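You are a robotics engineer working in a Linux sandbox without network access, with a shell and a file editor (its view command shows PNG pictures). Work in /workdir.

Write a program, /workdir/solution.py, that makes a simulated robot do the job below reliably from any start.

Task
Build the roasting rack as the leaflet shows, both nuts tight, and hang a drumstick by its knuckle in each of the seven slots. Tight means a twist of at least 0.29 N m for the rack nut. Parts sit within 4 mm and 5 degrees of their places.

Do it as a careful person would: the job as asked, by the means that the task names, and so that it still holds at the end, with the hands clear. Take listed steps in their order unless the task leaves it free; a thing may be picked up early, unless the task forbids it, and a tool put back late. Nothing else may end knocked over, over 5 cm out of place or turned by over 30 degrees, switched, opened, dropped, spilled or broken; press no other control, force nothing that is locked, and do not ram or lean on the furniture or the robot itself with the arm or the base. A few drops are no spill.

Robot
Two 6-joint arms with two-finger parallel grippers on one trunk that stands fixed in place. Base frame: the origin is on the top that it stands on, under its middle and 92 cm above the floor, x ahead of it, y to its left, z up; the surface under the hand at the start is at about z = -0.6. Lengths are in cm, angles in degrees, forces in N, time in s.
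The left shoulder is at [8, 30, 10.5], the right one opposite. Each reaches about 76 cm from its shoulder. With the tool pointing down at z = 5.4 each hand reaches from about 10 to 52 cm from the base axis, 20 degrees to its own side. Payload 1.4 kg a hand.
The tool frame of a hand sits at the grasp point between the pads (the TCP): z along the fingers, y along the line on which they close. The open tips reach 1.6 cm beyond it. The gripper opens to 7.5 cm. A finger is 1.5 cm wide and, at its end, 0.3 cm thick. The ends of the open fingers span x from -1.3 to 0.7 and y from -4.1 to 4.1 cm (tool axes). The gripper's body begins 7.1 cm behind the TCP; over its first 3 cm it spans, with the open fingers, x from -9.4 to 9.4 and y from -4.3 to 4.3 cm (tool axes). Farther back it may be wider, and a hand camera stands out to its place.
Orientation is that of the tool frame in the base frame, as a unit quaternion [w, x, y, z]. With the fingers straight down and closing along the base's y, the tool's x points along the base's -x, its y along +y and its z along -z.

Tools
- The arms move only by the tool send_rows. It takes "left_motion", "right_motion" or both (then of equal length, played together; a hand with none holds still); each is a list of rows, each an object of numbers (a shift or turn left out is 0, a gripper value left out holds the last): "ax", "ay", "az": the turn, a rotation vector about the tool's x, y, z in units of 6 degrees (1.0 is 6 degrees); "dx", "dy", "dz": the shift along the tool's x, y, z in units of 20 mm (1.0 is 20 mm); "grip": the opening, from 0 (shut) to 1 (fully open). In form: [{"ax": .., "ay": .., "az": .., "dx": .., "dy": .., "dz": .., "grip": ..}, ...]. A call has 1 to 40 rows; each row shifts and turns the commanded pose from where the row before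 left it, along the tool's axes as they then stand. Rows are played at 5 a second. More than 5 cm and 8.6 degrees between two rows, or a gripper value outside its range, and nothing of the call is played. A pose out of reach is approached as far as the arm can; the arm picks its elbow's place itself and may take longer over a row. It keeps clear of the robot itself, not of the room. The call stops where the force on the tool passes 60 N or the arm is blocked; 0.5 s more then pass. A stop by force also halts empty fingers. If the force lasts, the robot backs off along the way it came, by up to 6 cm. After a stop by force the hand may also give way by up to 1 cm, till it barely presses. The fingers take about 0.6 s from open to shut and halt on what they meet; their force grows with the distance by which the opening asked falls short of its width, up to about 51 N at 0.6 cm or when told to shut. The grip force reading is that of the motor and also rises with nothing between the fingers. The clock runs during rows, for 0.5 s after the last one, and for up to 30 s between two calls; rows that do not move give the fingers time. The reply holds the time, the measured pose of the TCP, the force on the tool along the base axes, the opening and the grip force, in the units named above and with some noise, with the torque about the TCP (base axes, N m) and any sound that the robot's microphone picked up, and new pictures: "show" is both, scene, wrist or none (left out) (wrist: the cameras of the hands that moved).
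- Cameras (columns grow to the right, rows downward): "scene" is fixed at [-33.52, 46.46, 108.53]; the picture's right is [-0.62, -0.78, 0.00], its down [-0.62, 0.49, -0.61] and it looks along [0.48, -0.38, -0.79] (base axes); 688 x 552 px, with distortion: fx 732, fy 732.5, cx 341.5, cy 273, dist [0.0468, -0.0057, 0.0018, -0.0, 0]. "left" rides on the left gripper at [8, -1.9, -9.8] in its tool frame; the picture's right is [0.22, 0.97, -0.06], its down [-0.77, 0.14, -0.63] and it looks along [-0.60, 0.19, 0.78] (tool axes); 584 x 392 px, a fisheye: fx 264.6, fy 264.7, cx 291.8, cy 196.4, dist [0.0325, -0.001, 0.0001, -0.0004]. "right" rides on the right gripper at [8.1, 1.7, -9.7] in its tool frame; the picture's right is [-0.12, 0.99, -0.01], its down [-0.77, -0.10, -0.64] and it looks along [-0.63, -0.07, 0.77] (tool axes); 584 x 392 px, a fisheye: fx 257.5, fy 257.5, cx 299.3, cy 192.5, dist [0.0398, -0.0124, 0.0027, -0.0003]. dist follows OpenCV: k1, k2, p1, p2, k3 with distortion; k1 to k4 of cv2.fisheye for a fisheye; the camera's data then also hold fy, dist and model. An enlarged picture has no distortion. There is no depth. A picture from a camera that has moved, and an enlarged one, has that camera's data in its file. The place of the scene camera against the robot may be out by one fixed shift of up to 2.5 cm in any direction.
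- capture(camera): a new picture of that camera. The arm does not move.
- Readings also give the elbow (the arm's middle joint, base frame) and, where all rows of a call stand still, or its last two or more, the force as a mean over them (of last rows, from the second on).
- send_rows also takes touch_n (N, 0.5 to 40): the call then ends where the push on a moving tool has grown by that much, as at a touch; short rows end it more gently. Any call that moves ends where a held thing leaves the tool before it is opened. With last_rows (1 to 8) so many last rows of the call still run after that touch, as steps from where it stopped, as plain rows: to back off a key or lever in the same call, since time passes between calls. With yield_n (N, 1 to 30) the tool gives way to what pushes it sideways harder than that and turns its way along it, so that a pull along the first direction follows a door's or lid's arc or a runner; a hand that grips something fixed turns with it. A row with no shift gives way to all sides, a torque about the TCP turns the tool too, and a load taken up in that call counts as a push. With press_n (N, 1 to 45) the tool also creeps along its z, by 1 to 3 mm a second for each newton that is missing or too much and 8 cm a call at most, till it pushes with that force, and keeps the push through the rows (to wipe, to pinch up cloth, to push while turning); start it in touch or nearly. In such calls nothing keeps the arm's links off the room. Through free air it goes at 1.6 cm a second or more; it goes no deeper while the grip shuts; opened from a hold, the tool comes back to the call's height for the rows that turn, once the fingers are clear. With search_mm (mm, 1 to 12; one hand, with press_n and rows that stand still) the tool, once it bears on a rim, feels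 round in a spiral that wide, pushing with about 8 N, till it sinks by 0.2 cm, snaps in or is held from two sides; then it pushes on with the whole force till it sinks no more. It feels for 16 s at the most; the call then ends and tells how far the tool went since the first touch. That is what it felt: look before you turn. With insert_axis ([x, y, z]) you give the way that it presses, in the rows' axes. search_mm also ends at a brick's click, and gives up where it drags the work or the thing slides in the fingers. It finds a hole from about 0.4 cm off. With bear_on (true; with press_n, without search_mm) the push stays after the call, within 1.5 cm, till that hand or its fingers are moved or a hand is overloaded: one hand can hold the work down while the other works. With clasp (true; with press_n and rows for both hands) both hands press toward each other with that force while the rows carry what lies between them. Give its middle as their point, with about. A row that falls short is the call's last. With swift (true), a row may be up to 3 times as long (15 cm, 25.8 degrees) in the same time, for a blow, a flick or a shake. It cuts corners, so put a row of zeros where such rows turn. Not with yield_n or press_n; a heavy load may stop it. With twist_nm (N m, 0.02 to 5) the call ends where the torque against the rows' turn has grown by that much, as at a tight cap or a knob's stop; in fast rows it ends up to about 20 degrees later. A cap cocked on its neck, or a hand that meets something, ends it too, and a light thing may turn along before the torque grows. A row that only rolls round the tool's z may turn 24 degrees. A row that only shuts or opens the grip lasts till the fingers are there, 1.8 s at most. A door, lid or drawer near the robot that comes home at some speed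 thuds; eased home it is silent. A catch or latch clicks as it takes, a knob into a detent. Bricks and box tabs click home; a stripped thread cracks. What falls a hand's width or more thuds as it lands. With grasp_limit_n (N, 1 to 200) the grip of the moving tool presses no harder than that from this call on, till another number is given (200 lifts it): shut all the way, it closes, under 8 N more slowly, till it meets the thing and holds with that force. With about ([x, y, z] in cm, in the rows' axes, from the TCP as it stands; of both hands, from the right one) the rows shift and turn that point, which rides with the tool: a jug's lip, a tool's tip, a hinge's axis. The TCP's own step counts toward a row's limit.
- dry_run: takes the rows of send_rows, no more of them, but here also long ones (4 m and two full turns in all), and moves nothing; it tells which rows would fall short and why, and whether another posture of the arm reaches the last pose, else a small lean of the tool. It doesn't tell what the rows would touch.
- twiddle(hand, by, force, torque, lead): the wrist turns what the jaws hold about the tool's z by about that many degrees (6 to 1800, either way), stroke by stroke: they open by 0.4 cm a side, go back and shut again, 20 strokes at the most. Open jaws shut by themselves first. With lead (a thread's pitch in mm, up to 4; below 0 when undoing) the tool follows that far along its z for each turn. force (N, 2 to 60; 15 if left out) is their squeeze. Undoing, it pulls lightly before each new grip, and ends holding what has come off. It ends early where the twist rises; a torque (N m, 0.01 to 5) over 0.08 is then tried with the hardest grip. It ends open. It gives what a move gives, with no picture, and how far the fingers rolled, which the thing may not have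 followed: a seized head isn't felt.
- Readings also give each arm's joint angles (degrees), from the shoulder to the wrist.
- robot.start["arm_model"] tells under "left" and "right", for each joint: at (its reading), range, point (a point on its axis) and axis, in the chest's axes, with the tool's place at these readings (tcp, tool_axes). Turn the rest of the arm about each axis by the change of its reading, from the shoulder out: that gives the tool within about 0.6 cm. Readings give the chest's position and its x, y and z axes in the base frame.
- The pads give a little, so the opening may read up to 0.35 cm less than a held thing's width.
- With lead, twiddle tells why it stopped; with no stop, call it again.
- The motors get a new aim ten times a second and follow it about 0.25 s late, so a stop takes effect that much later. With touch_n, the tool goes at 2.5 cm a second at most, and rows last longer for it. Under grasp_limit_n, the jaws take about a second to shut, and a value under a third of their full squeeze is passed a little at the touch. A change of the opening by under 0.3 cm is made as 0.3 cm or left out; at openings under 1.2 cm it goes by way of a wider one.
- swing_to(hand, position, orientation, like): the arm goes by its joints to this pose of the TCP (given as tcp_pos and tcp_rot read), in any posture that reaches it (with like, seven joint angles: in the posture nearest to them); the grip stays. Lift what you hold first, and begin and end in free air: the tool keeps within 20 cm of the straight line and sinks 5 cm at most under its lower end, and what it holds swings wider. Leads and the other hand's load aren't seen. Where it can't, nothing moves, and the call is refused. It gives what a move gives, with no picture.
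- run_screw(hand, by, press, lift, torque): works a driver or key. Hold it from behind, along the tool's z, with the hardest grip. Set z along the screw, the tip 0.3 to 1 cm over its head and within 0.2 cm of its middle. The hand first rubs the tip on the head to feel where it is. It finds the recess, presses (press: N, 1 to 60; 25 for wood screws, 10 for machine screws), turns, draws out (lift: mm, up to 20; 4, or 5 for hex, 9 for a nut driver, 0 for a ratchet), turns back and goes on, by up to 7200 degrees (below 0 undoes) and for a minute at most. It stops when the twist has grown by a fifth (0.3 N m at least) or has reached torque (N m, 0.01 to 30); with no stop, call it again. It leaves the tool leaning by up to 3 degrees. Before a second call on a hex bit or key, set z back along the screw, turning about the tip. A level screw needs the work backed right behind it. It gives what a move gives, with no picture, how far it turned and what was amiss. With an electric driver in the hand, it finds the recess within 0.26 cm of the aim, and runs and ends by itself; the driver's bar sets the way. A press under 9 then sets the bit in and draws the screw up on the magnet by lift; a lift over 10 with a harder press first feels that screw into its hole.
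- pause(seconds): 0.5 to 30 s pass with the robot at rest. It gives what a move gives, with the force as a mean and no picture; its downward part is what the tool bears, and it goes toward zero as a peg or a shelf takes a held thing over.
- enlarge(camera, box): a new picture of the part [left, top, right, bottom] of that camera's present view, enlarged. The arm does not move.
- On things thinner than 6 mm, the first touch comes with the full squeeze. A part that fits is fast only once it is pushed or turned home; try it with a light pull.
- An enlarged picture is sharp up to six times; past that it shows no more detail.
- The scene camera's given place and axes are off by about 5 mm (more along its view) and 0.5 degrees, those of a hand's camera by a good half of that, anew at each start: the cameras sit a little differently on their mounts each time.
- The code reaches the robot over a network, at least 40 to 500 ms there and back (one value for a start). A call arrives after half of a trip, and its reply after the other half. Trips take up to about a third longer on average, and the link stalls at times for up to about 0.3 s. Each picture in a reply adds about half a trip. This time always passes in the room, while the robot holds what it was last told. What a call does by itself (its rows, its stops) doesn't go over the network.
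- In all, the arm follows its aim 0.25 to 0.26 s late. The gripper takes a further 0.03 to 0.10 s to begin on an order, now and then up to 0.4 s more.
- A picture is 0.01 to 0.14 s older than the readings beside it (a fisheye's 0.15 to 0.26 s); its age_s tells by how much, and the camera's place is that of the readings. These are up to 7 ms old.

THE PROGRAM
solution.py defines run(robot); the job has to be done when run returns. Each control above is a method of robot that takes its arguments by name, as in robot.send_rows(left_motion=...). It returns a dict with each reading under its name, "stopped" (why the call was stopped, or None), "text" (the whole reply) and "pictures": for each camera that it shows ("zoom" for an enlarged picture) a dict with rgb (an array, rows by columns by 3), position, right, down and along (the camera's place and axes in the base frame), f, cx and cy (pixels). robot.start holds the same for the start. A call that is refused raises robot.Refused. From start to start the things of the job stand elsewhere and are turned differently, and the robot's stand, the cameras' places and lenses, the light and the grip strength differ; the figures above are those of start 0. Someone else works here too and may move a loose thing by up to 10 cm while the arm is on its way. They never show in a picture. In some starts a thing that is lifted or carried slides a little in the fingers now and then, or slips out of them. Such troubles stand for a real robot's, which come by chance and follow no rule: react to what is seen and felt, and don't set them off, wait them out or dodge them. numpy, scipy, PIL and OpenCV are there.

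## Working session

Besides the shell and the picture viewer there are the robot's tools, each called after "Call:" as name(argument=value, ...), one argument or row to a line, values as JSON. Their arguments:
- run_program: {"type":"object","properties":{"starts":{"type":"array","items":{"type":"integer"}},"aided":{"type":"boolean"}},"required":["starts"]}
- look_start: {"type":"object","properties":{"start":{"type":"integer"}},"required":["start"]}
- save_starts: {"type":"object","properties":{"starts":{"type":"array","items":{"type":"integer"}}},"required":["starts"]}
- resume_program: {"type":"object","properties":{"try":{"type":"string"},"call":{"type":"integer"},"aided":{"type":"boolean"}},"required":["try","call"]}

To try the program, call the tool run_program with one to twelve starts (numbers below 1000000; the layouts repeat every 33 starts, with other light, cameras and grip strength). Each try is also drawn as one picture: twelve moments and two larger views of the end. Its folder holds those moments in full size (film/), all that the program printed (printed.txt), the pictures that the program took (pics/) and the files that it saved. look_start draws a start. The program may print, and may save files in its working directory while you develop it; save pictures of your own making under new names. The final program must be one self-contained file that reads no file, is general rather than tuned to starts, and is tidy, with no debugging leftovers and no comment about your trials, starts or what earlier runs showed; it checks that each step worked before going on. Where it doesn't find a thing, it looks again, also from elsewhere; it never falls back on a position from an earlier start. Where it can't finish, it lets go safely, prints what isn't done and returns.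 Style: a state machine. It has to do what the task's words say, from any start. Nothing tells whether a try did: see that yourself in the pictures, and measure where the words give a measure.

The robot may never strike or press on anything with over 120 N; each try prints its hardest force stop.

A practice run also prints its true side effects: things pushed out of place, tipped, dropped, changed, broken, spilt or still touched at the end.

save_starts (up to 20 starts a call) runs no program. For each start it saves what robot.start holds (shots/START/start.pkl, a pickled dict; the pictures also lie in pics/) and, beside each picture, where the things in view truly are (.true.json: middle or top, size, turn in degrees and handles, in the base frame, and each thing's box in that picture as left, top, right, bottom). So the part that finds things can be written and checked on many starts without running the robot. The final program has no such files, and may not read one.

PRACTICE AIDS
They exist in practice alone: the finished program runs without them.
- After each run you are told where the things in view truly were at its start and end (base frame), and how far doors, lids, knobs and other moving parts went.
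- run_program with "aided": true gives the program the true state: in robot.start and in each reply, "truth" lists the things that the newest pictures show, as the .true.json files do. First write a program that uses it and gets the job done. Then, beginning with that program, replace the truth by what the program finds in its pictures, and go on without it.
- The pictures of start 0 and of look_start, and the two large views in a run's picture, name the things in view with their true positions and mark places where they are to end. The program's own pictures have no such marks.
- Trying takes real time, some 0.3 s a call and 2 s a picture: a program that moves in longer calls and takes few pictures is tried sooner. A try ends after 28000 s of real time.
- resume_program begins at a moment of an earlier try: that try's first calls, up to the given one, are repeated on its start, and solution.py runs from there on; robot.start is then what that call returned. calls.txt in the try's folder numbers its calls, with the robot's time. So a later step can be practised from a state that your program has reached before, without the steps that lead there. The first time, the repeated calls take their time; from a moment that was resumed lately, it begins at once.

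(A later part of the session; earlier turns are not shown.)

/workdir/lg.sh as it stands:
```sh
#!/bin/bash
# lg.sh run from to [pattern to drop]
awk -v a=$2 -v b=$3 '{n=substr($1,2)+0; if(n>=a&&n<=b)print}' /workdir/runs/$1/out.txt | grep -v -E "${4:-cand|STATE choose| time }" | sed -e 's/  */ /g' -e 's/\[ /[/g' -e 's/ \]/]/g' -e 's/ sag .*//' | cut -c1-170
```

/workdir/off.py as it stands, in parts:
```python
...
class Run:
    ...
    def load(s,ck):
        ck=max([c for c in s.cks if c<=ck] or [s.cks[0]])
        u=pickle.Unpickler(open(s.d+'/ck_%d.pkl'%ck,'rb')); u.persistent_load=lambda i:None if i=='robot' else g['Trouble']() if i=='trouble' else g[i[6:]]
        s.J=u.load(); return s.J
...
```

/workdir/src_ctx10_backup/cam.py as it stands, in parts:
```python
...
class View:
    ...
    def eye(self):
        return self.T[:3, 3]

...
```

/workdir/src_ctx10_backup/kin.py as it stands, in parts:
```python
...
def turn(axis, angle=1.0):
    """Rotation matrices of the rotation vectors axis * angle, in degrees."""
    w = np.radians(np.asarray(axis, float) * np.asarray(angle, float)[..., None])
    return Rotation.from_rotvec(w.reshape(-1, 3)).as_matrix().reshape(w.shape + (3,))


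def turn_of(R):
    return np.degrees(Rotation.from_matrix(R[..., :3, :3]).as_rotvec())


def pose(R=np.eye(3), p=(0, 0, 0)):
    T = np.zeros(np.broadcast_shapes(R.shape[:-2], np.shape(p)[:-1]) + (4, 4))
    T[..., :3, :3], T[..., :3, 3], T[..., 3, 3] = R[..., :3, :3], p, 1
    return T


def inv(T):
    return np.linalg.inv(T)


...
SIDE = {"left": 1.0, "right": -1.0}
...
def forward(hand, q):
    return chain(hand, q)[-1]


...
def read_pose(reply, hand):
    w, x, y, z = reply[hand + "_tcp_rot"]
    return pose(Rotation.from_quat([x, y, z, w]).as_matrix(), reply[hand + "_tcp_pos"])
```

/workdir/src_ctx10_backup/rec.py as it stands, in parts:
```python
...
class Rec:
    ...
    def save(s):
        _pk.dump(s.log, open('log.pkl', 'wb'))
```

```bash
cd /workdir && cat > t_tmp.py <<'E'
import sys,pickle,glob,re
exec(open('/workdir/src/kin.py').read())
np.set_printoptions(precision=2,suppress=True,linewidth=220)
num=lambda s:[float(x) for x in re.findall(r'-?\d+\.\d*|-?\d+',s)]
M=[];K=[]
for d in sorted(glob.glob('runs/03[0157]_*')):
    try: L=pickle.load(open(d+'/log.pkl','rb'))
    except Exception: continue
    last=L[0][2]
    for i,(n,k,r) in enumerate(L):
        if n=='send_rows':
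            h='left' if 'left_motion' in k else 'right'; rows=k[h+'_motion']
            if k['grasp_limit_n']<9 and 1.9<last[h+'_opening']<2.6 and len(rows)>12:
                T=read_pose(last,h); m=[]
                for w in rows:
                    T=T@pose(turn(np.array([w['ax'],w['ay'],w['az']])*6),np.array([w['dx'],w['dy'],w['dz']])*2); m.append(abs(T[2,1]))
                M.append(max(m))
        if 'left_opening' in r: last=r
    for l in open(d+'/out.txt'):
        if ' upright ' in l: K.append(num(l)[-1]); 
        if ' upright ' in l and K[-1]>1.3: print(d[5:],l.split()[0],K[-1],end='; ')
print(); print(np.histogram(M,np.arange(0,1.01,.1))[0]); print(np.histogram(K,np.arange(0,1.9,.15))[0])
E
python t_tmp.py; ./lg.sh 037_start103 56 800 'cand|STATE c| time |fast|fit[0-9]* nut|miss| open|above|adopt d' | cut -c1-135 | head -70
```

```text
031_start75 [817] 1.66; 031_start75 [820] 1.68; 031_start75 [823] 1.5; 031_start83 [983] 1.31; 031_start83 [986] 1.53; 035_start84 [752] 1.31; 035_start97 [991] 1.32; 035_start99 [1062] 1.41; 037_start103 [918] 1.65; 037_start103 [921] 1.64; 037_start103 [924] 1.49; 037_start104 [778] 1.4; 
[ 69 123  56  34  31  23   6   2   0   0]
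[  0   5  18 103 151 188 123  43  20   3   3   3]
[61] adopt post [38.78 8.25 0.78] [-0. -0. 1.] 0.52 0.80
[61] adopt post [38.3 -14.27 0.78] [-0. 0. 1.] 0.47 0.80
[61] adopt nut [39.42 -8.75 0.78] [-0. 0. 1.] 0.64 0.90
[61] adopt nut [40.69 3.58 0.78] [-0. 0. 1.] 0.63 0.90
[61] STATE stand_post
[61] fetch post [38.78 8.25 0.78] left 0.97 z [0.34 -0.01 -0.94]
[65] fit1 standing post [38.76 8.26 0.78] d [-0.01 0.01 -0.01] [-0.02 -0. 1.69] sup 0.91 0.51 96 L
[76] fit2 post [26.66 8.6 5.3] d [-0.01 0.01 0.02] [-0.09 0.02 0.06] sup 0.95 0.61 177 LLLL
[76] fit3 tray [25.32 -3.55 -0.] d [0.03 0.04 -0.] [0. 0. -0.15] sup 1.00 0.73 81 LLLL
[83] fit4 tray [25.31 -3.55 -0.] d [-0.02 -0. -0.] [-0. 0. 0.03] sup 1.00 0.63 28 LL
[85] below [-0.12 0.16 -0.75] [-0.9 -0.2 -0.2]
[86] pushed [-0.06 0. -1.22] [1.2 -1.7 1.5]
[87] home [0.11 -0.07 -0.13] [0.8 0.1 9.5]
[92] fit5 standing post [26.55 8.13 0.31] d [-0.01 -0.09 -0.08] [0.05 0.04 0.4] sup 0.88 0.56 96 L
[92] STATE stand_post
[92] fetch post [38.3 -14.27 0.78] right 0.97 z [0.34 -0. -0.94]
[97] fit6 standing post [38.27 -14.26 0.74] d [-0.04 0.01 -0.04] [-0.02 -0.01 -0.89] sup 0.96 0.59 81 L
[109] fit7 post [23.69 -15.61 4.12] d [0.36 -0.03 1.27] [0.78 2.28 0.06] sup 0.88 0.54 227 LLLL
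[109] fit8 tray [25.34 -3.6 -0.] d [0.06 -0.05 -0.] [-0. 0. 0.15] sup 1.00 0.78 73 LLLL
[116] fit9 tray [25.34 -3.56 -0.] d [0.01 0.05 0.] [-0. -0. 0.04] sup 1.00 0.72 29 LL
[122] fit10 tray [25.35 -3.55 -0.] d [0.02 0.01 0.] [-0. -0. 0.04] sup 1.00 0.73 29 LL
[128] fit11 tray [25.44 -3.51 -0.] d [0.11 0.04 0.] [-0. 0. 0.06] sup 1.00 0.72 29 LL
[130] below [0.87 0.53 0.61] [-1. -1.2 16.2]
[131] circled [1.1 0.64 0.63] [-0.5 -1.5 15.7]
[132] circled [1.46 0.82 0.66] [-0.4 0. 14.4]
[133] circled [1.91 1. 0.66] [0.6 -1.7 14.2]
[137] peck [0.19 0.17 0.] [-0.59 0.03 -0.22]
[139] below [-0.94 -0.19 -1.19] [0.2 0.1 0.3]
[140] pushed [-0.91 -0.11 -1.71] [0.6 0. 1.3]
[143] home [1.21 0.7 0.65] [-0.1 0.1 19.2]
[148] fit12 standing post [24.42 -15.77 0.55] d [0.16 -0.48 0.16] [0.13 0.51 -1.01] sup 0.59 0.29 79 L
[148] TROUBLE stand_post the post is not where it was
[148] STATE recover
[160] fit13 tray [26.15 -2.91 -0.03] d [0.71 0.61 -0.03] [-0. -0. 0.15] sup 0.75 0.56 207 LLLLLLLL
[160] fit14 standing post [27.37 8.88 0.3] d [0.05 0.1 -0.01] [-0.01 -0.11 -0.14] sup 0.77 0.44 301 LLLLL
[160] seen post -12.10 [-12.11 0.07 0.33]
[160] fit15 standing post [25.05 -14.76 0.32] d [0.01 -0.01 -0.07] [-0.27 -0.18 -0.09] sup 0.78 0.46 384 LLLLL
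[160] seen post 12.10 [12.16 0.06 0.36]
[160] STATE lay_rail
[160] ease rail -10.49 0.97 0.97 [26.15 -2.91 2.22] [-0. 0. 1.]
[160] fetch rail [46.34 -2.84 2.14] left 0.97 z [0.51 -0.11 -0.85]
[165] fit16 rail [46.28 -2.88 2.14] d [-0.06 -0.04 0.] [0.07 -0.01 0.48] sup 0.94 0.56 175 L
[167] fit17 rail [46.03 -2.96 2.05] d [-0.24 -0.08 -0.09] [-0.01 0.09 -0.3] sup 0.86 0.51 145 -
[175] fit18 rail [26.59 -2.81 5.42] d [0.05 0. 0.1] [-0.18 1.32 0.04] sup 0.98 0.68 126 -
[179] STATE lay_rail
[179] fetch rail [26.15 -2.91 2.22] right 0.93 z [0.5 0.41 -0.77]
[184] fit19 rail [26.1 -2.84 2.12] d [-0.05 0.07 -0.11] [-0.01 -0.06 0.17] sup 0.79 0.52 173 L
[186] fit20 rail [26.08 -2.9 2.08] d [-0.02 -0.06 -0.03] [0.01 -0.05 -0.11] sup 0.76 0.49 123 L
[199] fit21 rail [25.83 -3. 16.96] d [-0.02 -0.04 0.03] [0.6 -0.2 0.42] sup 0.81 0.43 239 LL
[199] fit22 frame [26.17 -2.87 -0.02] d [0.02 0.04 0.01] [0. 0. 0.03] sup 0.65 0.38 460 LL
[206] fit23 frame [26.16 -2.89 -0.01] d [-0.02 -0.02 0.01] [0. 0. -0.15] sup 0.78 0.47 407 LL
[208] below [-0.14 -0.14 -0.34 -0.13 -0.14 -0.59] [0.5 -0.7 -0.5]
[209] pushed [-0. -0.14 -0.93 -0.05 -0.13 -1.14] [0.1 2.4 1.1]
[210] home [0.32 -0.04 0.01 0.41 -0.05 0.02] [-0.9 1.1 3.8]
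[215] fit24 rail [26.19 -2.96 13.94] d [0.03 -0.07 0.06] [0.1 0.42 0.06] sup 0.84 0.44 179 L
[215] rail [0.06 0.04 14.26] [-0.43 0.06 0.06]
[215] STATE fit_nut
[215] fetch nut [39.42 -8.75 0.78] right 2.28 z [0. 0.26 -0.97]
[226] stroke -140 -310 0.26 [0.34 0. -0.94 -7.89 0. 1.74]
[232] fit27 rail [26.19 -2.97 13.9] d [0.08 -0.08 -0.] [0.05 -0.12 0.24] sup 0.80 0.46 337 LLLL
[232] fit28 stud [24.99 -14.77 0.35] d [-0.1 -0.03 -0.03] [0. -0. 0.] sup 0.93 0.57 86 LL
[232] fit29 stud [25. -14.78 0.35] d [0.01 -0.01 -0.] [0. -0. 0.] sup 0.86 0.55 44 L
[241] below [-0.02 0.06 -0.45] [-0.9 -0.2 0.1]
[242] pushed [0. 0.05 -0.57] [0.7 1.3 2.8]
[252] braced [-0.02 0.09 -0.12] [0.5 0.1 4.2]
[325] wrench 5.19 [0. 0.03 -0.02 0.02 0.02 -0.02 -0.03 0.] 0.06 2.41 [0.4 -0.9 7.8] left [-0.9, -0.9, 4.5]
[341] wrench 5.67 [0. -0.01 -0.01 -0.02 -0.01 0.01 -0.01 -0.02] 0.06 2.44 [-1.4 0. 8.9] left [-1.2, 0.5, 3.8]
[356] wrench 6.14 [-0.02 -0.06 -0.04 0.01 0. 0.02 0.08 0.09] 0.06 2.41 [-1.1 0.7 9.3] left [-0.6, -0.2, 5.2]
[376] wrench 6.61 [0.06 0.12 0.09 0.11 0.12 0.17 0.17 0.18 0.22 0.18 0.21 0.22] 0.06 2.44 [-0.9 -0.8 9.2] left [-0.7, 1.4, 3.1]
[394] fit43 rail [26.09 -2.96 13.89] d [-0.1 0.01 -0.] [0.01 -0.87 -0.68] sup 0.92 0.60 893 LLLLLLLL
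```

```bash
cd /workdir && ./lg.sh 037_start123 1040 1140 'cand|STATE choose| time |fit[0-9]* nut' | cut -c1-135 | grep -v "fit1[0-9]* knuckle.*LLLLL"
```

```text
[1040] fit155 knuckle [29.17 -14.96 14.14] d [-0.12 -0.02 -0.] [-0.03 0.15 -0.] sup 0.85 0.36 40 L
[1040] hung (-5.8, 1) [-0. 1.73 0.]
[1040] STATE check
[1052] fit156 rail [28.48 -20.97 14.08] d [0.03 -0.05 -0.01] [0.23 -0.61 0.08] sup 0.87 0.59 363 LLLLLLLL
[1052] seen nut 12.10 [12.03 0.12 0.09]
[1052] seen nut -12.10 [-12.05 0.12 0.03]
[1052] seen drumstick (-8.7, -1) [-8.72 -1.74 0.05]
[1052] seen drumstick (-2.9, -1) [-2.92 -1.84 0.1]
[1052] seen drumstick (2.9, -1) [2.89 -1.68 0.08]
[1052] seen drumstick (-5.8, 1) [-5.82 1.79 -0.07]
[1052] seen drumstick (0.0, 1) [-0.06 1.85 -0.02]
[1052] seen drumstick (5.8, 1) [5.74 2.22 -0.06]
[1052] seen drumstick (8.7, -1) [8.66 -1.68 0.08]
[1052] STATE reseat_drumstick
[1052] fetch knuckle [31.61 -26.21 14.08] right 0.58 z [0.26 0.04 -0.97]
[1056] fit166 knuckle [31.43 -26.23 14.14] d [-0.16 -0.01 0.06] [0.27 1.86 9.08] sup 0.90 0.44 40 L
[1059] miss [-0.04 0.02 -0.05] [0.5 -0.2 1.4]
[1064] open 0.03 1.80
[1067] TROUBLE reseat_drumstick stopped in row 2 (right hand): the held thing left the tool; the commanded pose is now the measured one
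[1067] STATE recover
[1070] STATE search
[1081] STATE search
[1093] STATE search
[1103] STATE search
[1112] STATE search
[1123] STATE search
[1134] STATE search
[1134] STATE finish
```

```bash
cd /workdir && ./lg.sh 037_start103 394 800 'cand|STATE choose| time |fast|fit[0-9]* nut|miss| open|above|adopt d|upright|fit[0-9]* (drum|knuck)' | cut -c1-175 | head -64
```

```text
[394] fit43 rail [26.09 -2.96 13.89] d [-0.1 0.01 -0.] [0.01 -0.87 -0.68] sup 0.92 0.60 893 LLLLLLLL
[394] seen nut 12.10 [11.99 0.18 -0.01]
[394] STATE fit_nut
[394] stroke -140 -310 0.26 [0.34 0. -0.94 -7.89 0. 1.74]
[406] braced [0.04 0.08 -0.19] [-0.3 -0.5 3.8]
[419] wrench 7.08 [0.29 0.26 0.28 0.29 0.3 0.27 0.22] 0.06 2.44 [0.8 -1. 12.5] left [-0.1, 0.5, 5.3]
[424] STATE check
[437] fit47 rail [26.09 -2.97 13.9] d [-0.01 -0.01 0.] [-0.17 -0.47 -0.05] sup 0.88 0.58 833 LLLLLLLL
[437] seen nut 12.10 [11.98 0.15 0.04]
[437] STATE fit_nut
[437] stroke -140 -310 0.26 [0.34 0. -0.94 -7.89 0. 1.74]
[449] braced [0. 0.06 -0.16] [1.1 -0.5 5.2]
[463] wrench 7.56 [0.07 0.34 0.3 0.34 0.42 0.36 0.35 0.35] 0.06 2.41 [-0.8 -2.1 14.9] left [0.4, -0.3, 5.5]
[468] STATE check
[481] fit51 rail [26.09 -2.93 13.89] d [0.01 0.04 -0.01] [-0.1 -0.07 0.05] sup 0.90 0.58 935 LLLLLLLL
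[481] seen nut 12.10 [12.02 0.16 0.02]
[481] STATE fit_nut
[481] fetch nut [40.69 3.58 0.78] left 2.28 z [0. -0.26 -0.97]
[492] stroke -220 -400 0.26 [-0.17 0.3 -0.94 7.49 -0.69 1.74]
[495] TROUBLE fit_nut stopped in row 6 (left hand): the held thing left the tool; the commanded pose is now the measured one
[495] STATE recover
[497] STATE search
[509] adopt nut [39.8 4.75 0.78] [0. 0. 1.] 0.60 0.90
[509] STATE fit_nut
[509] fetch nut [39.8 4.75 0.78] left 2.24 z [-0. -0.34 -0.94]
[516] stroke -220 -400 0.34 [-0.34 0. -0.94 7.89 -0. 1.74]
[522] fit56 rail [26.08 -2.94 13.91] d [0.01 -0.02 -0.] [-0.08 0.4 -0.06] sup 0.78 0.46 300 LLLL
[522] fit57 stud [27.6 8.87 0.34] d [-0.02 0.11 -0.04] [-0. 0. -0.] sup 0.89 0.51 88 LL
[522] fit58 stud [27.59 8.85 0.34] d [-0.01 -0.02 -0.] [0. 0. -0.] sup 0.86 0.46 44 L
[531] below [-0.03 -0.04 -0.42] [0.4 0.7 0.]
[532] pushed [-0.06 0.03 -0.6] [0.6 -2.1 2.1]
[541] braced [-0.05 -0.07 -0.04] [0.9 0.6 5.2]
[605] wrench 5.00 [-0.01 0. 0.01 0.01 0. 0. 0.03 0.] 0.05 2.44 [-1.2 1.9 5.4] right [-0.8, 0.0, 9.0]
[620] wrench 5.50 [0.04 -0.04 -0.04 0.03 0.02 0. 0. 0.] 0.05 2.44 [-0.5 1.1 4.5] right [-0.4, 0.8, 8.7]
[636] wrench 6.00 [0.02 -0.02 0.01 -0.02 0. 0.03 0.04 0.02] 0.05 2.44 [-1. 1.5 5.3] right [-0.5, 0.0, 8.7]
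[660] wrench 6.50 [0.03 0.04 0.03 0.1 0.08 0.09 0.14 0.13 0.13 0.18 0.15 0.19 0.2 0.21 0.23] 0.06 2.37 [-0.6 0.1 5.9] right [-0.8, -0.8, 7.7]
[665] STATE check
[677] fit71 rail [26.01 -3.07 13.9] d [-0.07 -0.12 -0.01] [-0.04 -0.79 -0.63] sup 0.92 0.63 796 LLLLLLLL
[677] seen nut 12.10 [11.99 0.12 0.02]
[677] seen nut -12.10 [-12.04 0. -0.01]
[677] STATE fit_nut
[677] stroke -220 -400 0.26 [-0.17 0.3 -0.94 7.49 -0.69 1.74]
[689] braced [-0.09 -0.16 -0.09] [1. 0.2 5.4]
[706] wrench 7.00 [0.23 0.23 0.26 0.28 0.27 0.3 0.32 0.29 0.31 0.32] 0.06 2.41 [1.7 -0.7 9.6] right [0.6, -1.0, 7.6]
[711] STATE check
[723] fit76 rail [26.41 -3.27 13.9] d [0.4 -0.2 0.] [0.15 -0.74 -3.88] sup 0.91 0.63 715 LLLLLLLL
[723] seen nut 12.10 [11.99 0.11 0.08]
[723] seen nut -12.10 [-12.01 -0. 0.05]
[723] STATE fit_nut
[723] stroke -220 -390 0.34 [-0.34 0. -0.94 7.89 -0. 1.74]
[735] braced [-0. -0.17 0.02] [0.3 1.8 8.1]
[750] wrench 7.47 [0.3 0.38 0.32 0.4 0.36 0.32 0.4 0.39] 0.06 2.41 [0.3 -0.8 11.5] right [-0.4, 0.5, 9.1]
[755] STATE check
[767] fit81 rail [26.91 -3.45 13.9] d [0.5 -0.17 0.] [-0.02 -0.13 -4.7] sup 0.91 0.61 744 LLLLLLLL
[767] seen nut 12.10 [12.02 0.1 0.08]
[767] seen nut -12.10 [-12.05 0.05 -0.04]
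[767] STATE straighten_rack
[773] fit84 rail [26.87 -3.45 13.91] d [-0.04 0. 0.] [-0.3 -0.32 -0.11] sup 0.86 0.55 395 LLLL
[773] fit85 tray [27.21 -3.51 -0.01] d [0.34 -0.07 -0.] [-0. 0. 0.3] sup 0.72 0.43 138 LLLL
[773] lean [0.03 -0.35] [3.16 -0.05 -0.3] 0.72 [27.21 -3.51]
[773] fetch rail [26.87 -3.45 13.91] left 0.97 z [0.38 -0.11 -0.92]
[777] fit86 rail [26.81 -3.52 13.92] d [-0.06 -0.07 0.01] [-0. 0. 0.3] sup 0.82 0.45 142 L
[779] fit87 rail [26.73 -3.4 13.92] d [-0.09 0.12 0.] [-0.01 -0. -0.23] sup 0.74 0.42 106 L
[783] rocked [-0.02 0.59 0.04] [-3.1 4.1 -0.1]
```

```bash
cd /workdir && grep -a "wrench\|STATE fit_nut" runs/037_start10[0456]/out.txt runs/037_start1[23]*/out.txt | awk -F: '/STATE/{if(l)print l; l=""} /wrench/{l=$0} END{print l}' | sed -e 's/  */ /g' -e 's/runs.037_start//' -e 's/.out.txt//' | awk '{n=split($0,a,"]"); m=split(a[2],b," "); print a[1], b[2], b[m-3],b[m-2],b[m-1],b[m]}' | paste - - -; grep -a " lean " runs/037_*/out.txt | sed -e 's/  */ /g' -e 's/runs.037_start//' -e 's/.out.txt//' | cut -c1-62 | paste - -
```

```text
100:[337 7.08 0.3 0.2 0.22 0.28	100:[390 7.56 0.35 0.36 0.34 0.34	100:[429 8.03 [0.31 0.38 0.41 0.44
100:[654 7.11 0.24 0.21 0.31 0.23	100:[700 7.61 0.29 0.29 0.27 0.28	100:[743 8.11 0.34 0.33 0.36 0.34
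100:[785 8.61 0.37 0.34 0.41 0.42	104:[324 6.50 0.3 0.25 0.33 0.28	104:[370 7.00 0.39 0.36 0.43 0.38
104:[560 6.22 0.23 0.21 0.24 0.24	104:[602 6.61 6.61 [0.34 0.29 0.24	104:[646 7.00 0.41 0.36 0.37 0.33
105:[373 7.56 0.16 0.24 0.2 0.23	105:[425 8.06 0.35 0.36 0.35 0.28	105:[468 8.56 0.4 0.4 0.4 0.42
105:[690 7.56 0.21 0.24 0.21 0.22	105:[734 8.00 0.3 0.3 0.21 0.28	105:[777 8.44 0.35 0.33 0.41 0.45
106:[384 6.67 0.21 0.35 0.41 0.48	106:[587 7.08 0.26 0.2 0.28 0.24	106:[636 7.50 0.36 0.39 0.41 0.42
123:[329 6.14 0.14 0.11 0.16 0.26	123:[370 6.61 0.27 0.23 0.27 0.07	123:[425 7.08 0.36 0.36 0.37 0.4
123:[662 6.33 0.38 0.37 0.3 0.35	123:[708 6.64 0.4 0.37 0.42 0.45	128:[289 5.56 0.24 0.27 0.24 0.28
128:[331 6.14 0.34 0.42 0.34 0.32	128:[372 6.75  wrench 6.75 [0.8	128:[534 5.78 0.36 0.27 0.27 0.24
128:[577 6.25 0.28 0.3 0.28 0.3	128:[618 6.69 6.69 [0.35 0.42 0.41	130:[337 6.86 0.2 0.28 0.46 0.37
130:[551 7.39 0.29 0.29 0.27 0.3	130:[594 7.78 0.38 0.34 0.34 0.31	130:[639 8.17 0.42 0.36 0.39 0.4
100:[811] lean [ 0.03 -0.35] [ 2.66 -0.15 -0.05] 0.63 [ 22.79 	100:[833] lean [ 0.06 -0.01] [ 1.44 -0.16 -0.08] 0.72 [ 22.84 
102:[675] lean [-0.06 -0.37] [2.83 0.15 0.02] 0.71 [22.48 -5.3	102:[703] lean [-0.07 -0.42] [ 2.36 0.11 -0.08] 0.73 [22.51 -5
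102:[727] lean [-0.06 -0.13] [ 1.36 0.08 -0.06] 0.75 [22.53 -5	103:[773] lean [ 0.03 -0.35] [ 3.16 -0.05 -0.3 ] 0.72 [27.21 -
103:[793] lean [-0.01 0.03] [ 1.83 -0.12 -0.22] 0.71 [27.27 -3	104:[669] lean [-0.01 -0.03] [ 1.87 0.06 -0.23] 0.68 [24.71 -1
104:[693] lean [-0.01 -0.09] [ 2.07 0. -0.28] 0.61 [24.68 -1.6	105:[800] lean [-0.04 -0.22] [ 2.33 0.03 -0.27] 0.67 [24.2 -8.
105:[825] lean [-0.01 0.05] [ 1.65 0.1 -0.12] 0.75 [24.22 -8.4	106:[662] lean [ 0.02 -0.09] [ 1.58 0.28 -0.34] 0.74 [ 20.44 -
106:[685] lean [ 0.04 -0.06] [ 1.26 0.24 -0.45] 0.75 [ 20.44 -	123:[732] lean [-0.01 -0.38] [3.04 0.27 0.19] 0.69 [ 28.49 -20
123:[753] lean [-0.05 0.06] [2. 0.23 0.14] 0.70 [ 28.55 -20.97	128:[642] lean [-0.01 -0.31] [ 3.4 0.17 -0.07] 0.70 [26.61 -7.
128:[665] lean [-0.01 0.04] [ 2.32 0.1 -0.08] 0.69 [26.62 -7.7	130:[663] lean [ 0.06 -0.33] [3.25 0.09 0.13] 0.64 [ 26.86 -12
130:[685] lean [0.08 0.01] [2.33 0.19 0.08] 0.69 [ 26.91 -12.9	
```

```bash
cd /workdir && ./lg.sh 037_start103 783 1200 'STATE choose| time |fast|fit[0-9]* nut|miss| open|above|upright|fit[0-9]* (drum|knuck)|fetch|held|cand' | cut -c1-125 | head -48; ./lg.sh 037_start103 1100 1200 'xx' | grep -a cand | awk '$(NF-1)>0.5' | head -8; python - <<'E'
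from PIL import Image
im=Image.open('/workdir/runs/037_start103/film.png'); print(im.size); w,h=im.size; im.crop((0,int(h*.55),w,h)).save('/tmp/m.png')
E
```

```text
[783] rocked [-0.02 0.59 0.04] [-3.1 4.1 -0.1]
[784] rocked [0.03 0.32 0.03] [0.7 -2.1 3.]
[793] fit88 rail [27.3 -3.51 13.91] d [0.24 -0.02 -0.01] [0.29 1.3 -0.03] sup 0.84 0.54 430 LLLL
[793] fit89 tray [27.27 -3.52 -0.01] d [-0.03 -0. 0.] [-0. 0. 0.22] sup 0.71 0.48 128 LLLL
[793] lean [-0.01 0.03] [1.83 -0.12 -0.22] 0.71 [27.27 -3.52]
[793] STATE hang_drumstick
[811] fit93 rail [27.24 -3.5 13.91] d [-0.11 0.01 -0.] [-0.04 0.31 0.31] sup 0.82 0.45 105 LL
[814] fit95 rail [27.28 -3.57 13.88] d [0.07 -0.07 0.] [0.25 0.3 -0.21] sup 0.85 0.50 106 LL
[826] hung (-8.7, -1) [-0.08 -1.45 0.]
[826] STATE hang_drumstick
[840] fit101 rail [27.24 -3.55 13.87] d [-0.06 0.01 0.] [0.14 0.19 0.47] sup 0.87 0.42 97 LL
[843] fit103 rail [27.25 -3.55 13.87] d [-0. -0. 0.] [0.06 0.06 0.19] sup 0.84 0.45 103 LL
[853] hung (-2.9, -1) [-0.08 -1.55 0.]
[853] STATE hang_drumstick
[886] fit109 rail [27.5 -3.52 13.85] d [0.25 0.02 0.02] [0.69 1.6 -0.16] sup 0.88 0.48 94 LL
[889] fit111 rail [27.49 -3.52 13.85] d [-0.01 0.01 0.] [-0.01 0.1 -0.02] sup 0.88 0.47 107 LL
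[903] hung (2.9, -1) [0.02 -1.82 0.01]
[903] STATE hang_drumstick
[927] STATE recover
[929] STATE search
[941] STATE search
[951] STATE search
[962] STATE search
[973] adopt drumstick [29.89 -12.17 1.65] [0.99 -0.12 -0.09] 0.38 0.60
[973] STATE hang_drumstick
[991] fit121 rail [27.48 -3.52 13.87] d [0.01 -0.01 0.01] [0.05 -0.06 0.12] sup 0.79 0.43 82 LL
[994] fit123 rail [27.64 -3.65 13.89] d [0.16 -0.14 0.01] [-0.01 -0.16 0.1] sup 0.83 0.43 63 LL
[1011] hung (8.7, -1) [-0.04 -2.08 0.26]
[1011] STATE hang_drumstick
[1030] fit129 rail [27.56 -3.62 13.91] d [-0.08 0.04 -0.01] [-0.23 0.06 0.03] sup 0.95 0.61 61 LL
[1033] fit131 rail [27.52 -3.63 13.91] d [-0.03 -0.01 -0.01] [-0.14 0.04 -0.11] sup 0.95 0.54 58 LL
[1046] hung (-5.8, 1) [-0.01 2. 0.01]
[1046] STATE hang_drumstick
[1067] fit137 rail [27.46 -3.58 13.94] d [-0.03 0.04 0.01] [0.18 -0.56 0.29] sup 0.90 0.56 68 LL
[1070] fit139 rail [27.43 -3.6 13.94] d [-0.02 -0.01 0.01] [-0.07 -0.58 0.13] sup 0.92 0.56 65 LL
[1083] hung (5.8, 1) [0. 2.04 0.01]
[1083] STATE hang_drumstick
[1083] ease drumstick -10.27 1.23 -0.94 [37.19 -33.6 2.04] [0.25 -0.96 -0.09]
[1088] TROUBLE hang_drumstick the drumstick is not where it was
[1088] STATE recover
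[1089] STATE search
[1100] STATE search
[1111] adopt drumstick [30.3 -12.23 1.66] [0.99 -0.06 -0.08] 0.40 0.58
[1111] STATE hang_drumstick
[1111] ease drumstick -10.20 1.49 -1.10 [37.19 -33.6 2.04] [0.25 -0.96 -0.09]
[1116] TROUBLE hang_drumstick the drumstick is not where it was
[1116] STATE recover
[1117] STATE search
[1111] cand drumstick [30.3 -12.23 1.66] [0.99 -0.06 -0.08] 0.40 0.58 0.30
[1150] cand drumstick [29.03 5.95 4.34] [-0.14 0.85 0.51] 0.30 0.51 -0.70
(1280, 1000)
```

View /tmp/m.png

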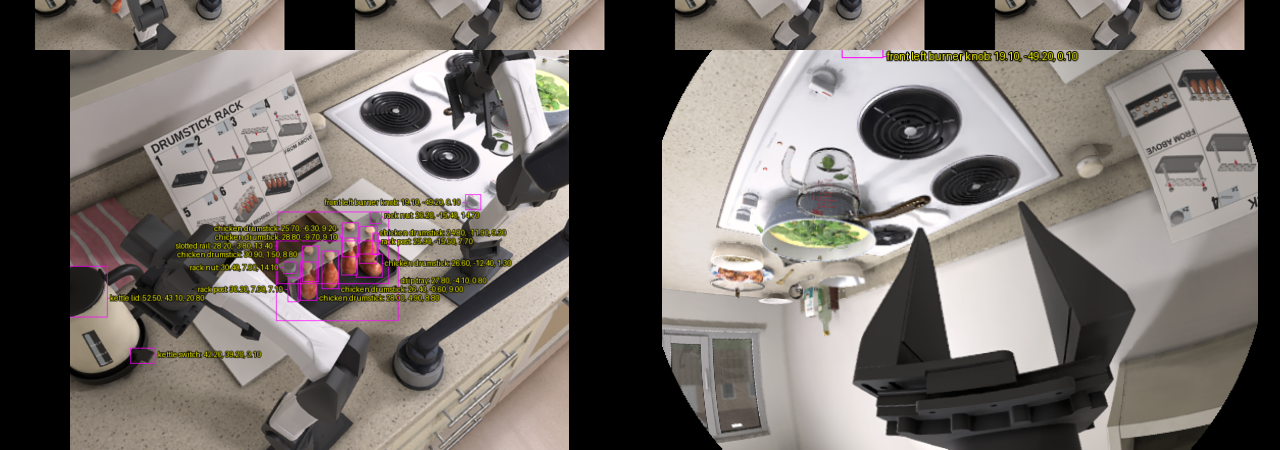

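```bash
cd /workdir && python jq.py 037_start103 101 131 | cut -c1-125; ./lg.sh 037_start103 109 130 | grep above; grep -n "def locate" -A48 src/cam.py
```

```text
101 r 1 q 27.1 10.4 97.4 55.8 -9.3 -28.8 | c-q -0.1 -0.1 0.4 -0.8 0.3 0.4 | p 37.5 -14.6 10.4 | F -0 0 0 tz 0.00 op 3.92  
102 r 1 q 27.1 10.4 97.4 55.7 -9.3 -28.5 | c-q -0.2 -0.1 0.4 -0.6 0.3 0.2 | p 37.5 -14.6 10.4 | F 1 1 -0 tz 0.00 op 1.07 G0.0
103 r 7 q 27.1 10.7 87.7 65.2 -9.3 -28.5 | c-q -0.1 0.3 -0.5 0.1 0.2 0.2 | p 37.5 -14.6 14.5 | F -3 -2 -2 tz -0.01 op 1.07  
104 r 8 q 41.6 -13.2 104.9 75.9 -14.2 -47.6 | c-q 0.3 -0.8 0.8 0.1 -0.3 -0.6 | p 23.8 -15.4 17.1 | F 1 1 -0 tz 0.00 op 1.07  
107 r 3 q 41.5 -14.3 110.3 72.2 -14.1 -47.6 | c-q 0.3 -0.7 0.5 -0.5 -0.3 -0.7 | p 23.5 -15.7 15.1 | F 2 1 2 tz -0.01 op 1.07 
110 r 2 q 42.6 -17.6 114.0 68.8 -15.5 -48.3 | c-q 0.4 -0.4 0.8 -0.8 -0.5 -0.5 | p 23.4 -15.8 14.6 | F 2 0 2 tz 0.02 op 1.07  
111 r 1 q 42.7 -17.7 114.2 68.6 -15.7 -48.4 | c-q 0.3 0.5 1.1 -1.1 -0.2 -0.4 | p 23.4 -15.8 14.6 | F -0 -1 4 tz 0.04 op 1.07 
112 r 1 q 42.9 -17.8 114.3 68.5 -15.8 -48.4 | c-q 0.2 0.9 1.3 -1.2 0.0 -0.5 | p 23.4 -15.7 14.6 | F 0 0 8 tz -0.02 op 1.07  
113 r 1 q 43.0 -17.8 114.3 68.5 -15.8 -48.4 | c-q 0.2 1.0 1.5 -1.3 0.2 -0.5 | p 23.3 -15.7 14.6 | F -0 -1 7 tz -0.05 op 1.07 
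114 r 1 q 42.9 -17.7 114.2 68.6 -15.8 -48.5 | c-q 0.2 1.1 1.7 -1.5 0.2 -0.6 | p 23.4 -15.7 14.6 | F -0 -1 9 tz -0.03 op 1.07 
117 r 1 q 43.0 -17.7 114.2 68.6 -15.9 -48.6 | c-q 0.4 1.4 1.7 -1.3 -0.0 -0.7 | p 23.4 -15.7 14.6 | F -1 -1 9 tz 0.03 op 1.07 
118 r 1 q 43.3 -17.7 114.3 68.5 -16.1 -48.6 | c-q 0.1 1.6 1.7 -1.3 0.5 -0.7 | p 23.3 -15.7 14.6 | F -2 -3 9 tz -0.02 op 1.07 
119 r 1 q 43.1 -17.7 114.2 68.6 -16.0 -48.7 | c-q -0.0 1.8 1.8 -1.3 0.6 -0.6 | p 23.3 -15.7 14.6 | F -2 -1 11 tz -0.01 op 1.0
120 r 1 q 43.1 -17.8 114.4 68.4 -16.0 -48.6 | c-q 0.1 2.1 1.7 -1.2 0.6 -0.7 | p 23.3 -15.7 14.6 | F -2 -2 10 tz 0.01 op 1.07 
123 r 1 q 43.1 -17.3 114.0 68.5 -16.0 -48.6 | c-q 0.1 1.7 1.8 -1.1 0.7 -0.7 | p 23.4 -15.6 14.6 | F -2 -2 11 tz 0.03 op 1.07 
124 r 1 q 43.1 -17.5 114.2 68.4 -16.1 -48.7 | c-q 0.1 1.7 1.8 -1.1 0.8 -0.7 | p 23.4 -15.6 14.6 | F -0 -0 11 tz 0.00 op 1.07 
125 r 1 q 43.0 -17.3 114.0 68.5 -15.9 -48.6 | c-q 0.2 1.7 2.0 -0.9 0.7 -0.7 | p 23.4 -15.6 14.6 | F -1 -1 10 tz -0.01 op 1.07
126 r 1 q 43.2 -17.3 114.1 68.5 -16.2 -48.9 | c-q 0.1 1.6 2.0 -1.2 0.8 -0.6 | p 23.4 -15.6 14.6 | F 0 -1 9 tz 0.02 op 1.07  
129 r 4 q 43.2 -17.3 114.4 66.7 -16.4 -48.6 | c-q -0.1 1.5 2.9 -1.1 1.3 -0.3 | p 23.9 -15.2 14.5 | F 0 0 13 tz 0.01 op 1.07  
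130 r 4 q 43.3 -17.4 114.6 66.6 -16.4 -48.5 | c-q -0.1 2.1 3.4 0.3 1.6 -0.5 | p 23.9 -15.2 14.5 | F -1 -1 16 tz 0.00 op 1.07 
131 r 12 q 43.2 -17.4 114.6 66.1 -16.5 -48.5 | c-q 0.1 2.5 3.0 1.1 1.4 -0.8 | p 24.1 -15.2 14.5 | F -0 -2 16 tz 0.06 op 1.07 
[116] above [0.14 0.01 0.71]
[122] above [0.14 0.06 0.71]
[128] above [0.16 0.04 0.68]
298:    def locate(self, view, specks=None):
299-        """Tie a view to the mapped specks and refine the arms' errors by it; tells whether that worked."""
300-        uv, patterns = specks or speckles(view)
301-        shown = view.inside(view.project(self.marks), -10)
302-        marks = self.marks[shown]
303-        i, j = pair_up(view.on_level(uv, 0), patterns, marks, self.patterns[shown], 1.5)
304-        if len(i) < 20:
305-            return False
306-        before, x = self.errors, np.zeros(N_ERRORS + 6)
307-        prior = linalg.block_diag(np.linalg.inv(self.doubt), np.diag(PLAY_SPREAD ** -2.0))
308-        for tolerance in (2, 0.3, 0.1, 0.04, 0.04):
309-            chained = self.place(view, x[N_ERRORS:])
310-            points, J = landing(view, uv[i])
311-            e, J = (points - marks[j])[:, :2], J @ chained
312-            w = 0.05 ** -2 / (1 + (e ** 2).sum(1) / tolerance ** 2) ** 2
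313-            H = prior + np.einsum("n,nai,naj->ij", w, J, J, optimize=True)
314-            x -= np.linalg.solve(H, prior @ x + np.einsum("n,nai,na->i", w, J, e))
315-            self.errors = before + x[:N_ERRORS]
316-        self.doubt = np.linalg.inv(H)[:N_ERRORS, :N_ERRORS]
317-        self.place(view, x[N_ERRORS:])
318-        view.doubt = 0.03
319-        return True
```

```bash
cd /workdir && cat drop.py; grep -n "def without" -A14 src/cam.py; grep -n "^LOW\|^HIGH\|LOW, HIGH =" src/kin.py; grep -ah " above " runs/03[157]_*/out.txt | sed -e 's/.*above *\[//' -e 's/\].*//' | awk '{z=$3; if(NF==6&&$6<z)z=$6; h[int(z*10)]++} END{for(k=-3;k<12;k++)printf "%d:%d ",k,h[k]; print ""}'; python - <<'E'
exec(open('/workdir/src/kin.py').read())
q=np.array([10,-20,84,60,10,20.])
for h in SIDE: print(turn_of(inv(forward(h,q))@forward(h,q+np.eye(6)[5]*10)).round(2))
E
```

```text
# drop.py starts... : dry run in which one part of each kind falls at a random place
import sys
exec(open('/workdir/dry.py').read().replace("if __name__=='__main__'","if 0"))
class D(Dry):
    def setup(s): s.todo={'post':s.rnd.integers(2),'nut':s.rnd.integers(2),'drumstick':s.rnd.integers(7)}; s.notes=[]
    def fetch(s,plan):
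        Dry.fetch(s,plan); p=plan.part; k=p.kind
        if s.todo.get(k)==len(s.room.fitted(k)):
            del s.todo[k]; rnd=s.rnd
            while 1:
                a=rnd.uniform(0,1.2); c=p.T[:3,3]*(1-a)+a*s.tray.at(rnd.uniform(-12,12),0,0)[:3,3]+rnd.normal(0,4,3); loc=apply(inv(s.tray.T),c*(1,1,0))
                inn=(abs(loc[:2])<TRAY_HALF*s.scale).all(); c[2]=.4*inn; tilt={'post':90,'drumstick':95,'nut':rnd.choice([0,90,180])}[k]
                T=spun(p,turn(Z,rnd.uniform(0,360))@turn(Y,tilt),[c])[0]
                if s.room.overlap(p,T)<0 and s.room.to_surroundings(apply(T,p.balls[:,:3]),p.balls[:,3]).min()>0: break
            p.T=p.was=T; plan.arm.load=None; plan.arm.grip(3); s.room.fence(); s.notes.append('%s%d%s(%d,%d)'%(k[0],tilt,'T'*int(inn),*c[:2])); raise Trouble('drop')
MOST_TROUBLES=12
for n in sys.argv[1:]:
    import io
    with contextlib.redirect_stdout(sys.stdout if V else io.StringIO()): J=test(int(n),D)
    tr=collections.Counter(str(a[1])[:6]+':'+str(a[2])[:26] for a in LOG if a[0]=='TROUBLE' and str(a[2])!='drop')
    print(n,'ok  ' if all(p.seat is not None for p in J.room.parts) and not J.missing else 'FAIL',*J.notes,'sh',sum(a[0]=='shift' for a in LOG),dict(tr),flush=True)
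106:    def without(self, covers, below=99.0):
107-        """A copy of the view in which these things are ruled out too."""
108-        view = copy.copy(self)
109-        for corners in covers:
110-            view.hide(corners, below)
111-        return view
112-
113-    def carried(self, tool):
114-        """A copy of the view as if the hand had stood at another pose; it holds for what rides with the hand."""
115-        view = copy.copy(self)
116-        view.T, view.tool = tool @ inv(self.tool) @ self.T, tool
117-        return view
118-
119-    def shows(self, points):
120-        """Whether points fall in the picture, clear of the hand's own fingers and of all else that hides them."""
77:LOW = np.array([-145.0, -50.0, 28.0, -87.5, -87.5, -117.5])
78:HIGH = np.array([145.0, 115.0, 160.0, 87.5, 87.5, 117.5])
-3:0 -2:0 -1:0 0:1 1:2 2:35 3:102 4:60 5:3 6:1 7:2 8:0 9:0 10:0 11:0 
[ -0.  -0. -10.]
[ -0.  -0. -10.]
```

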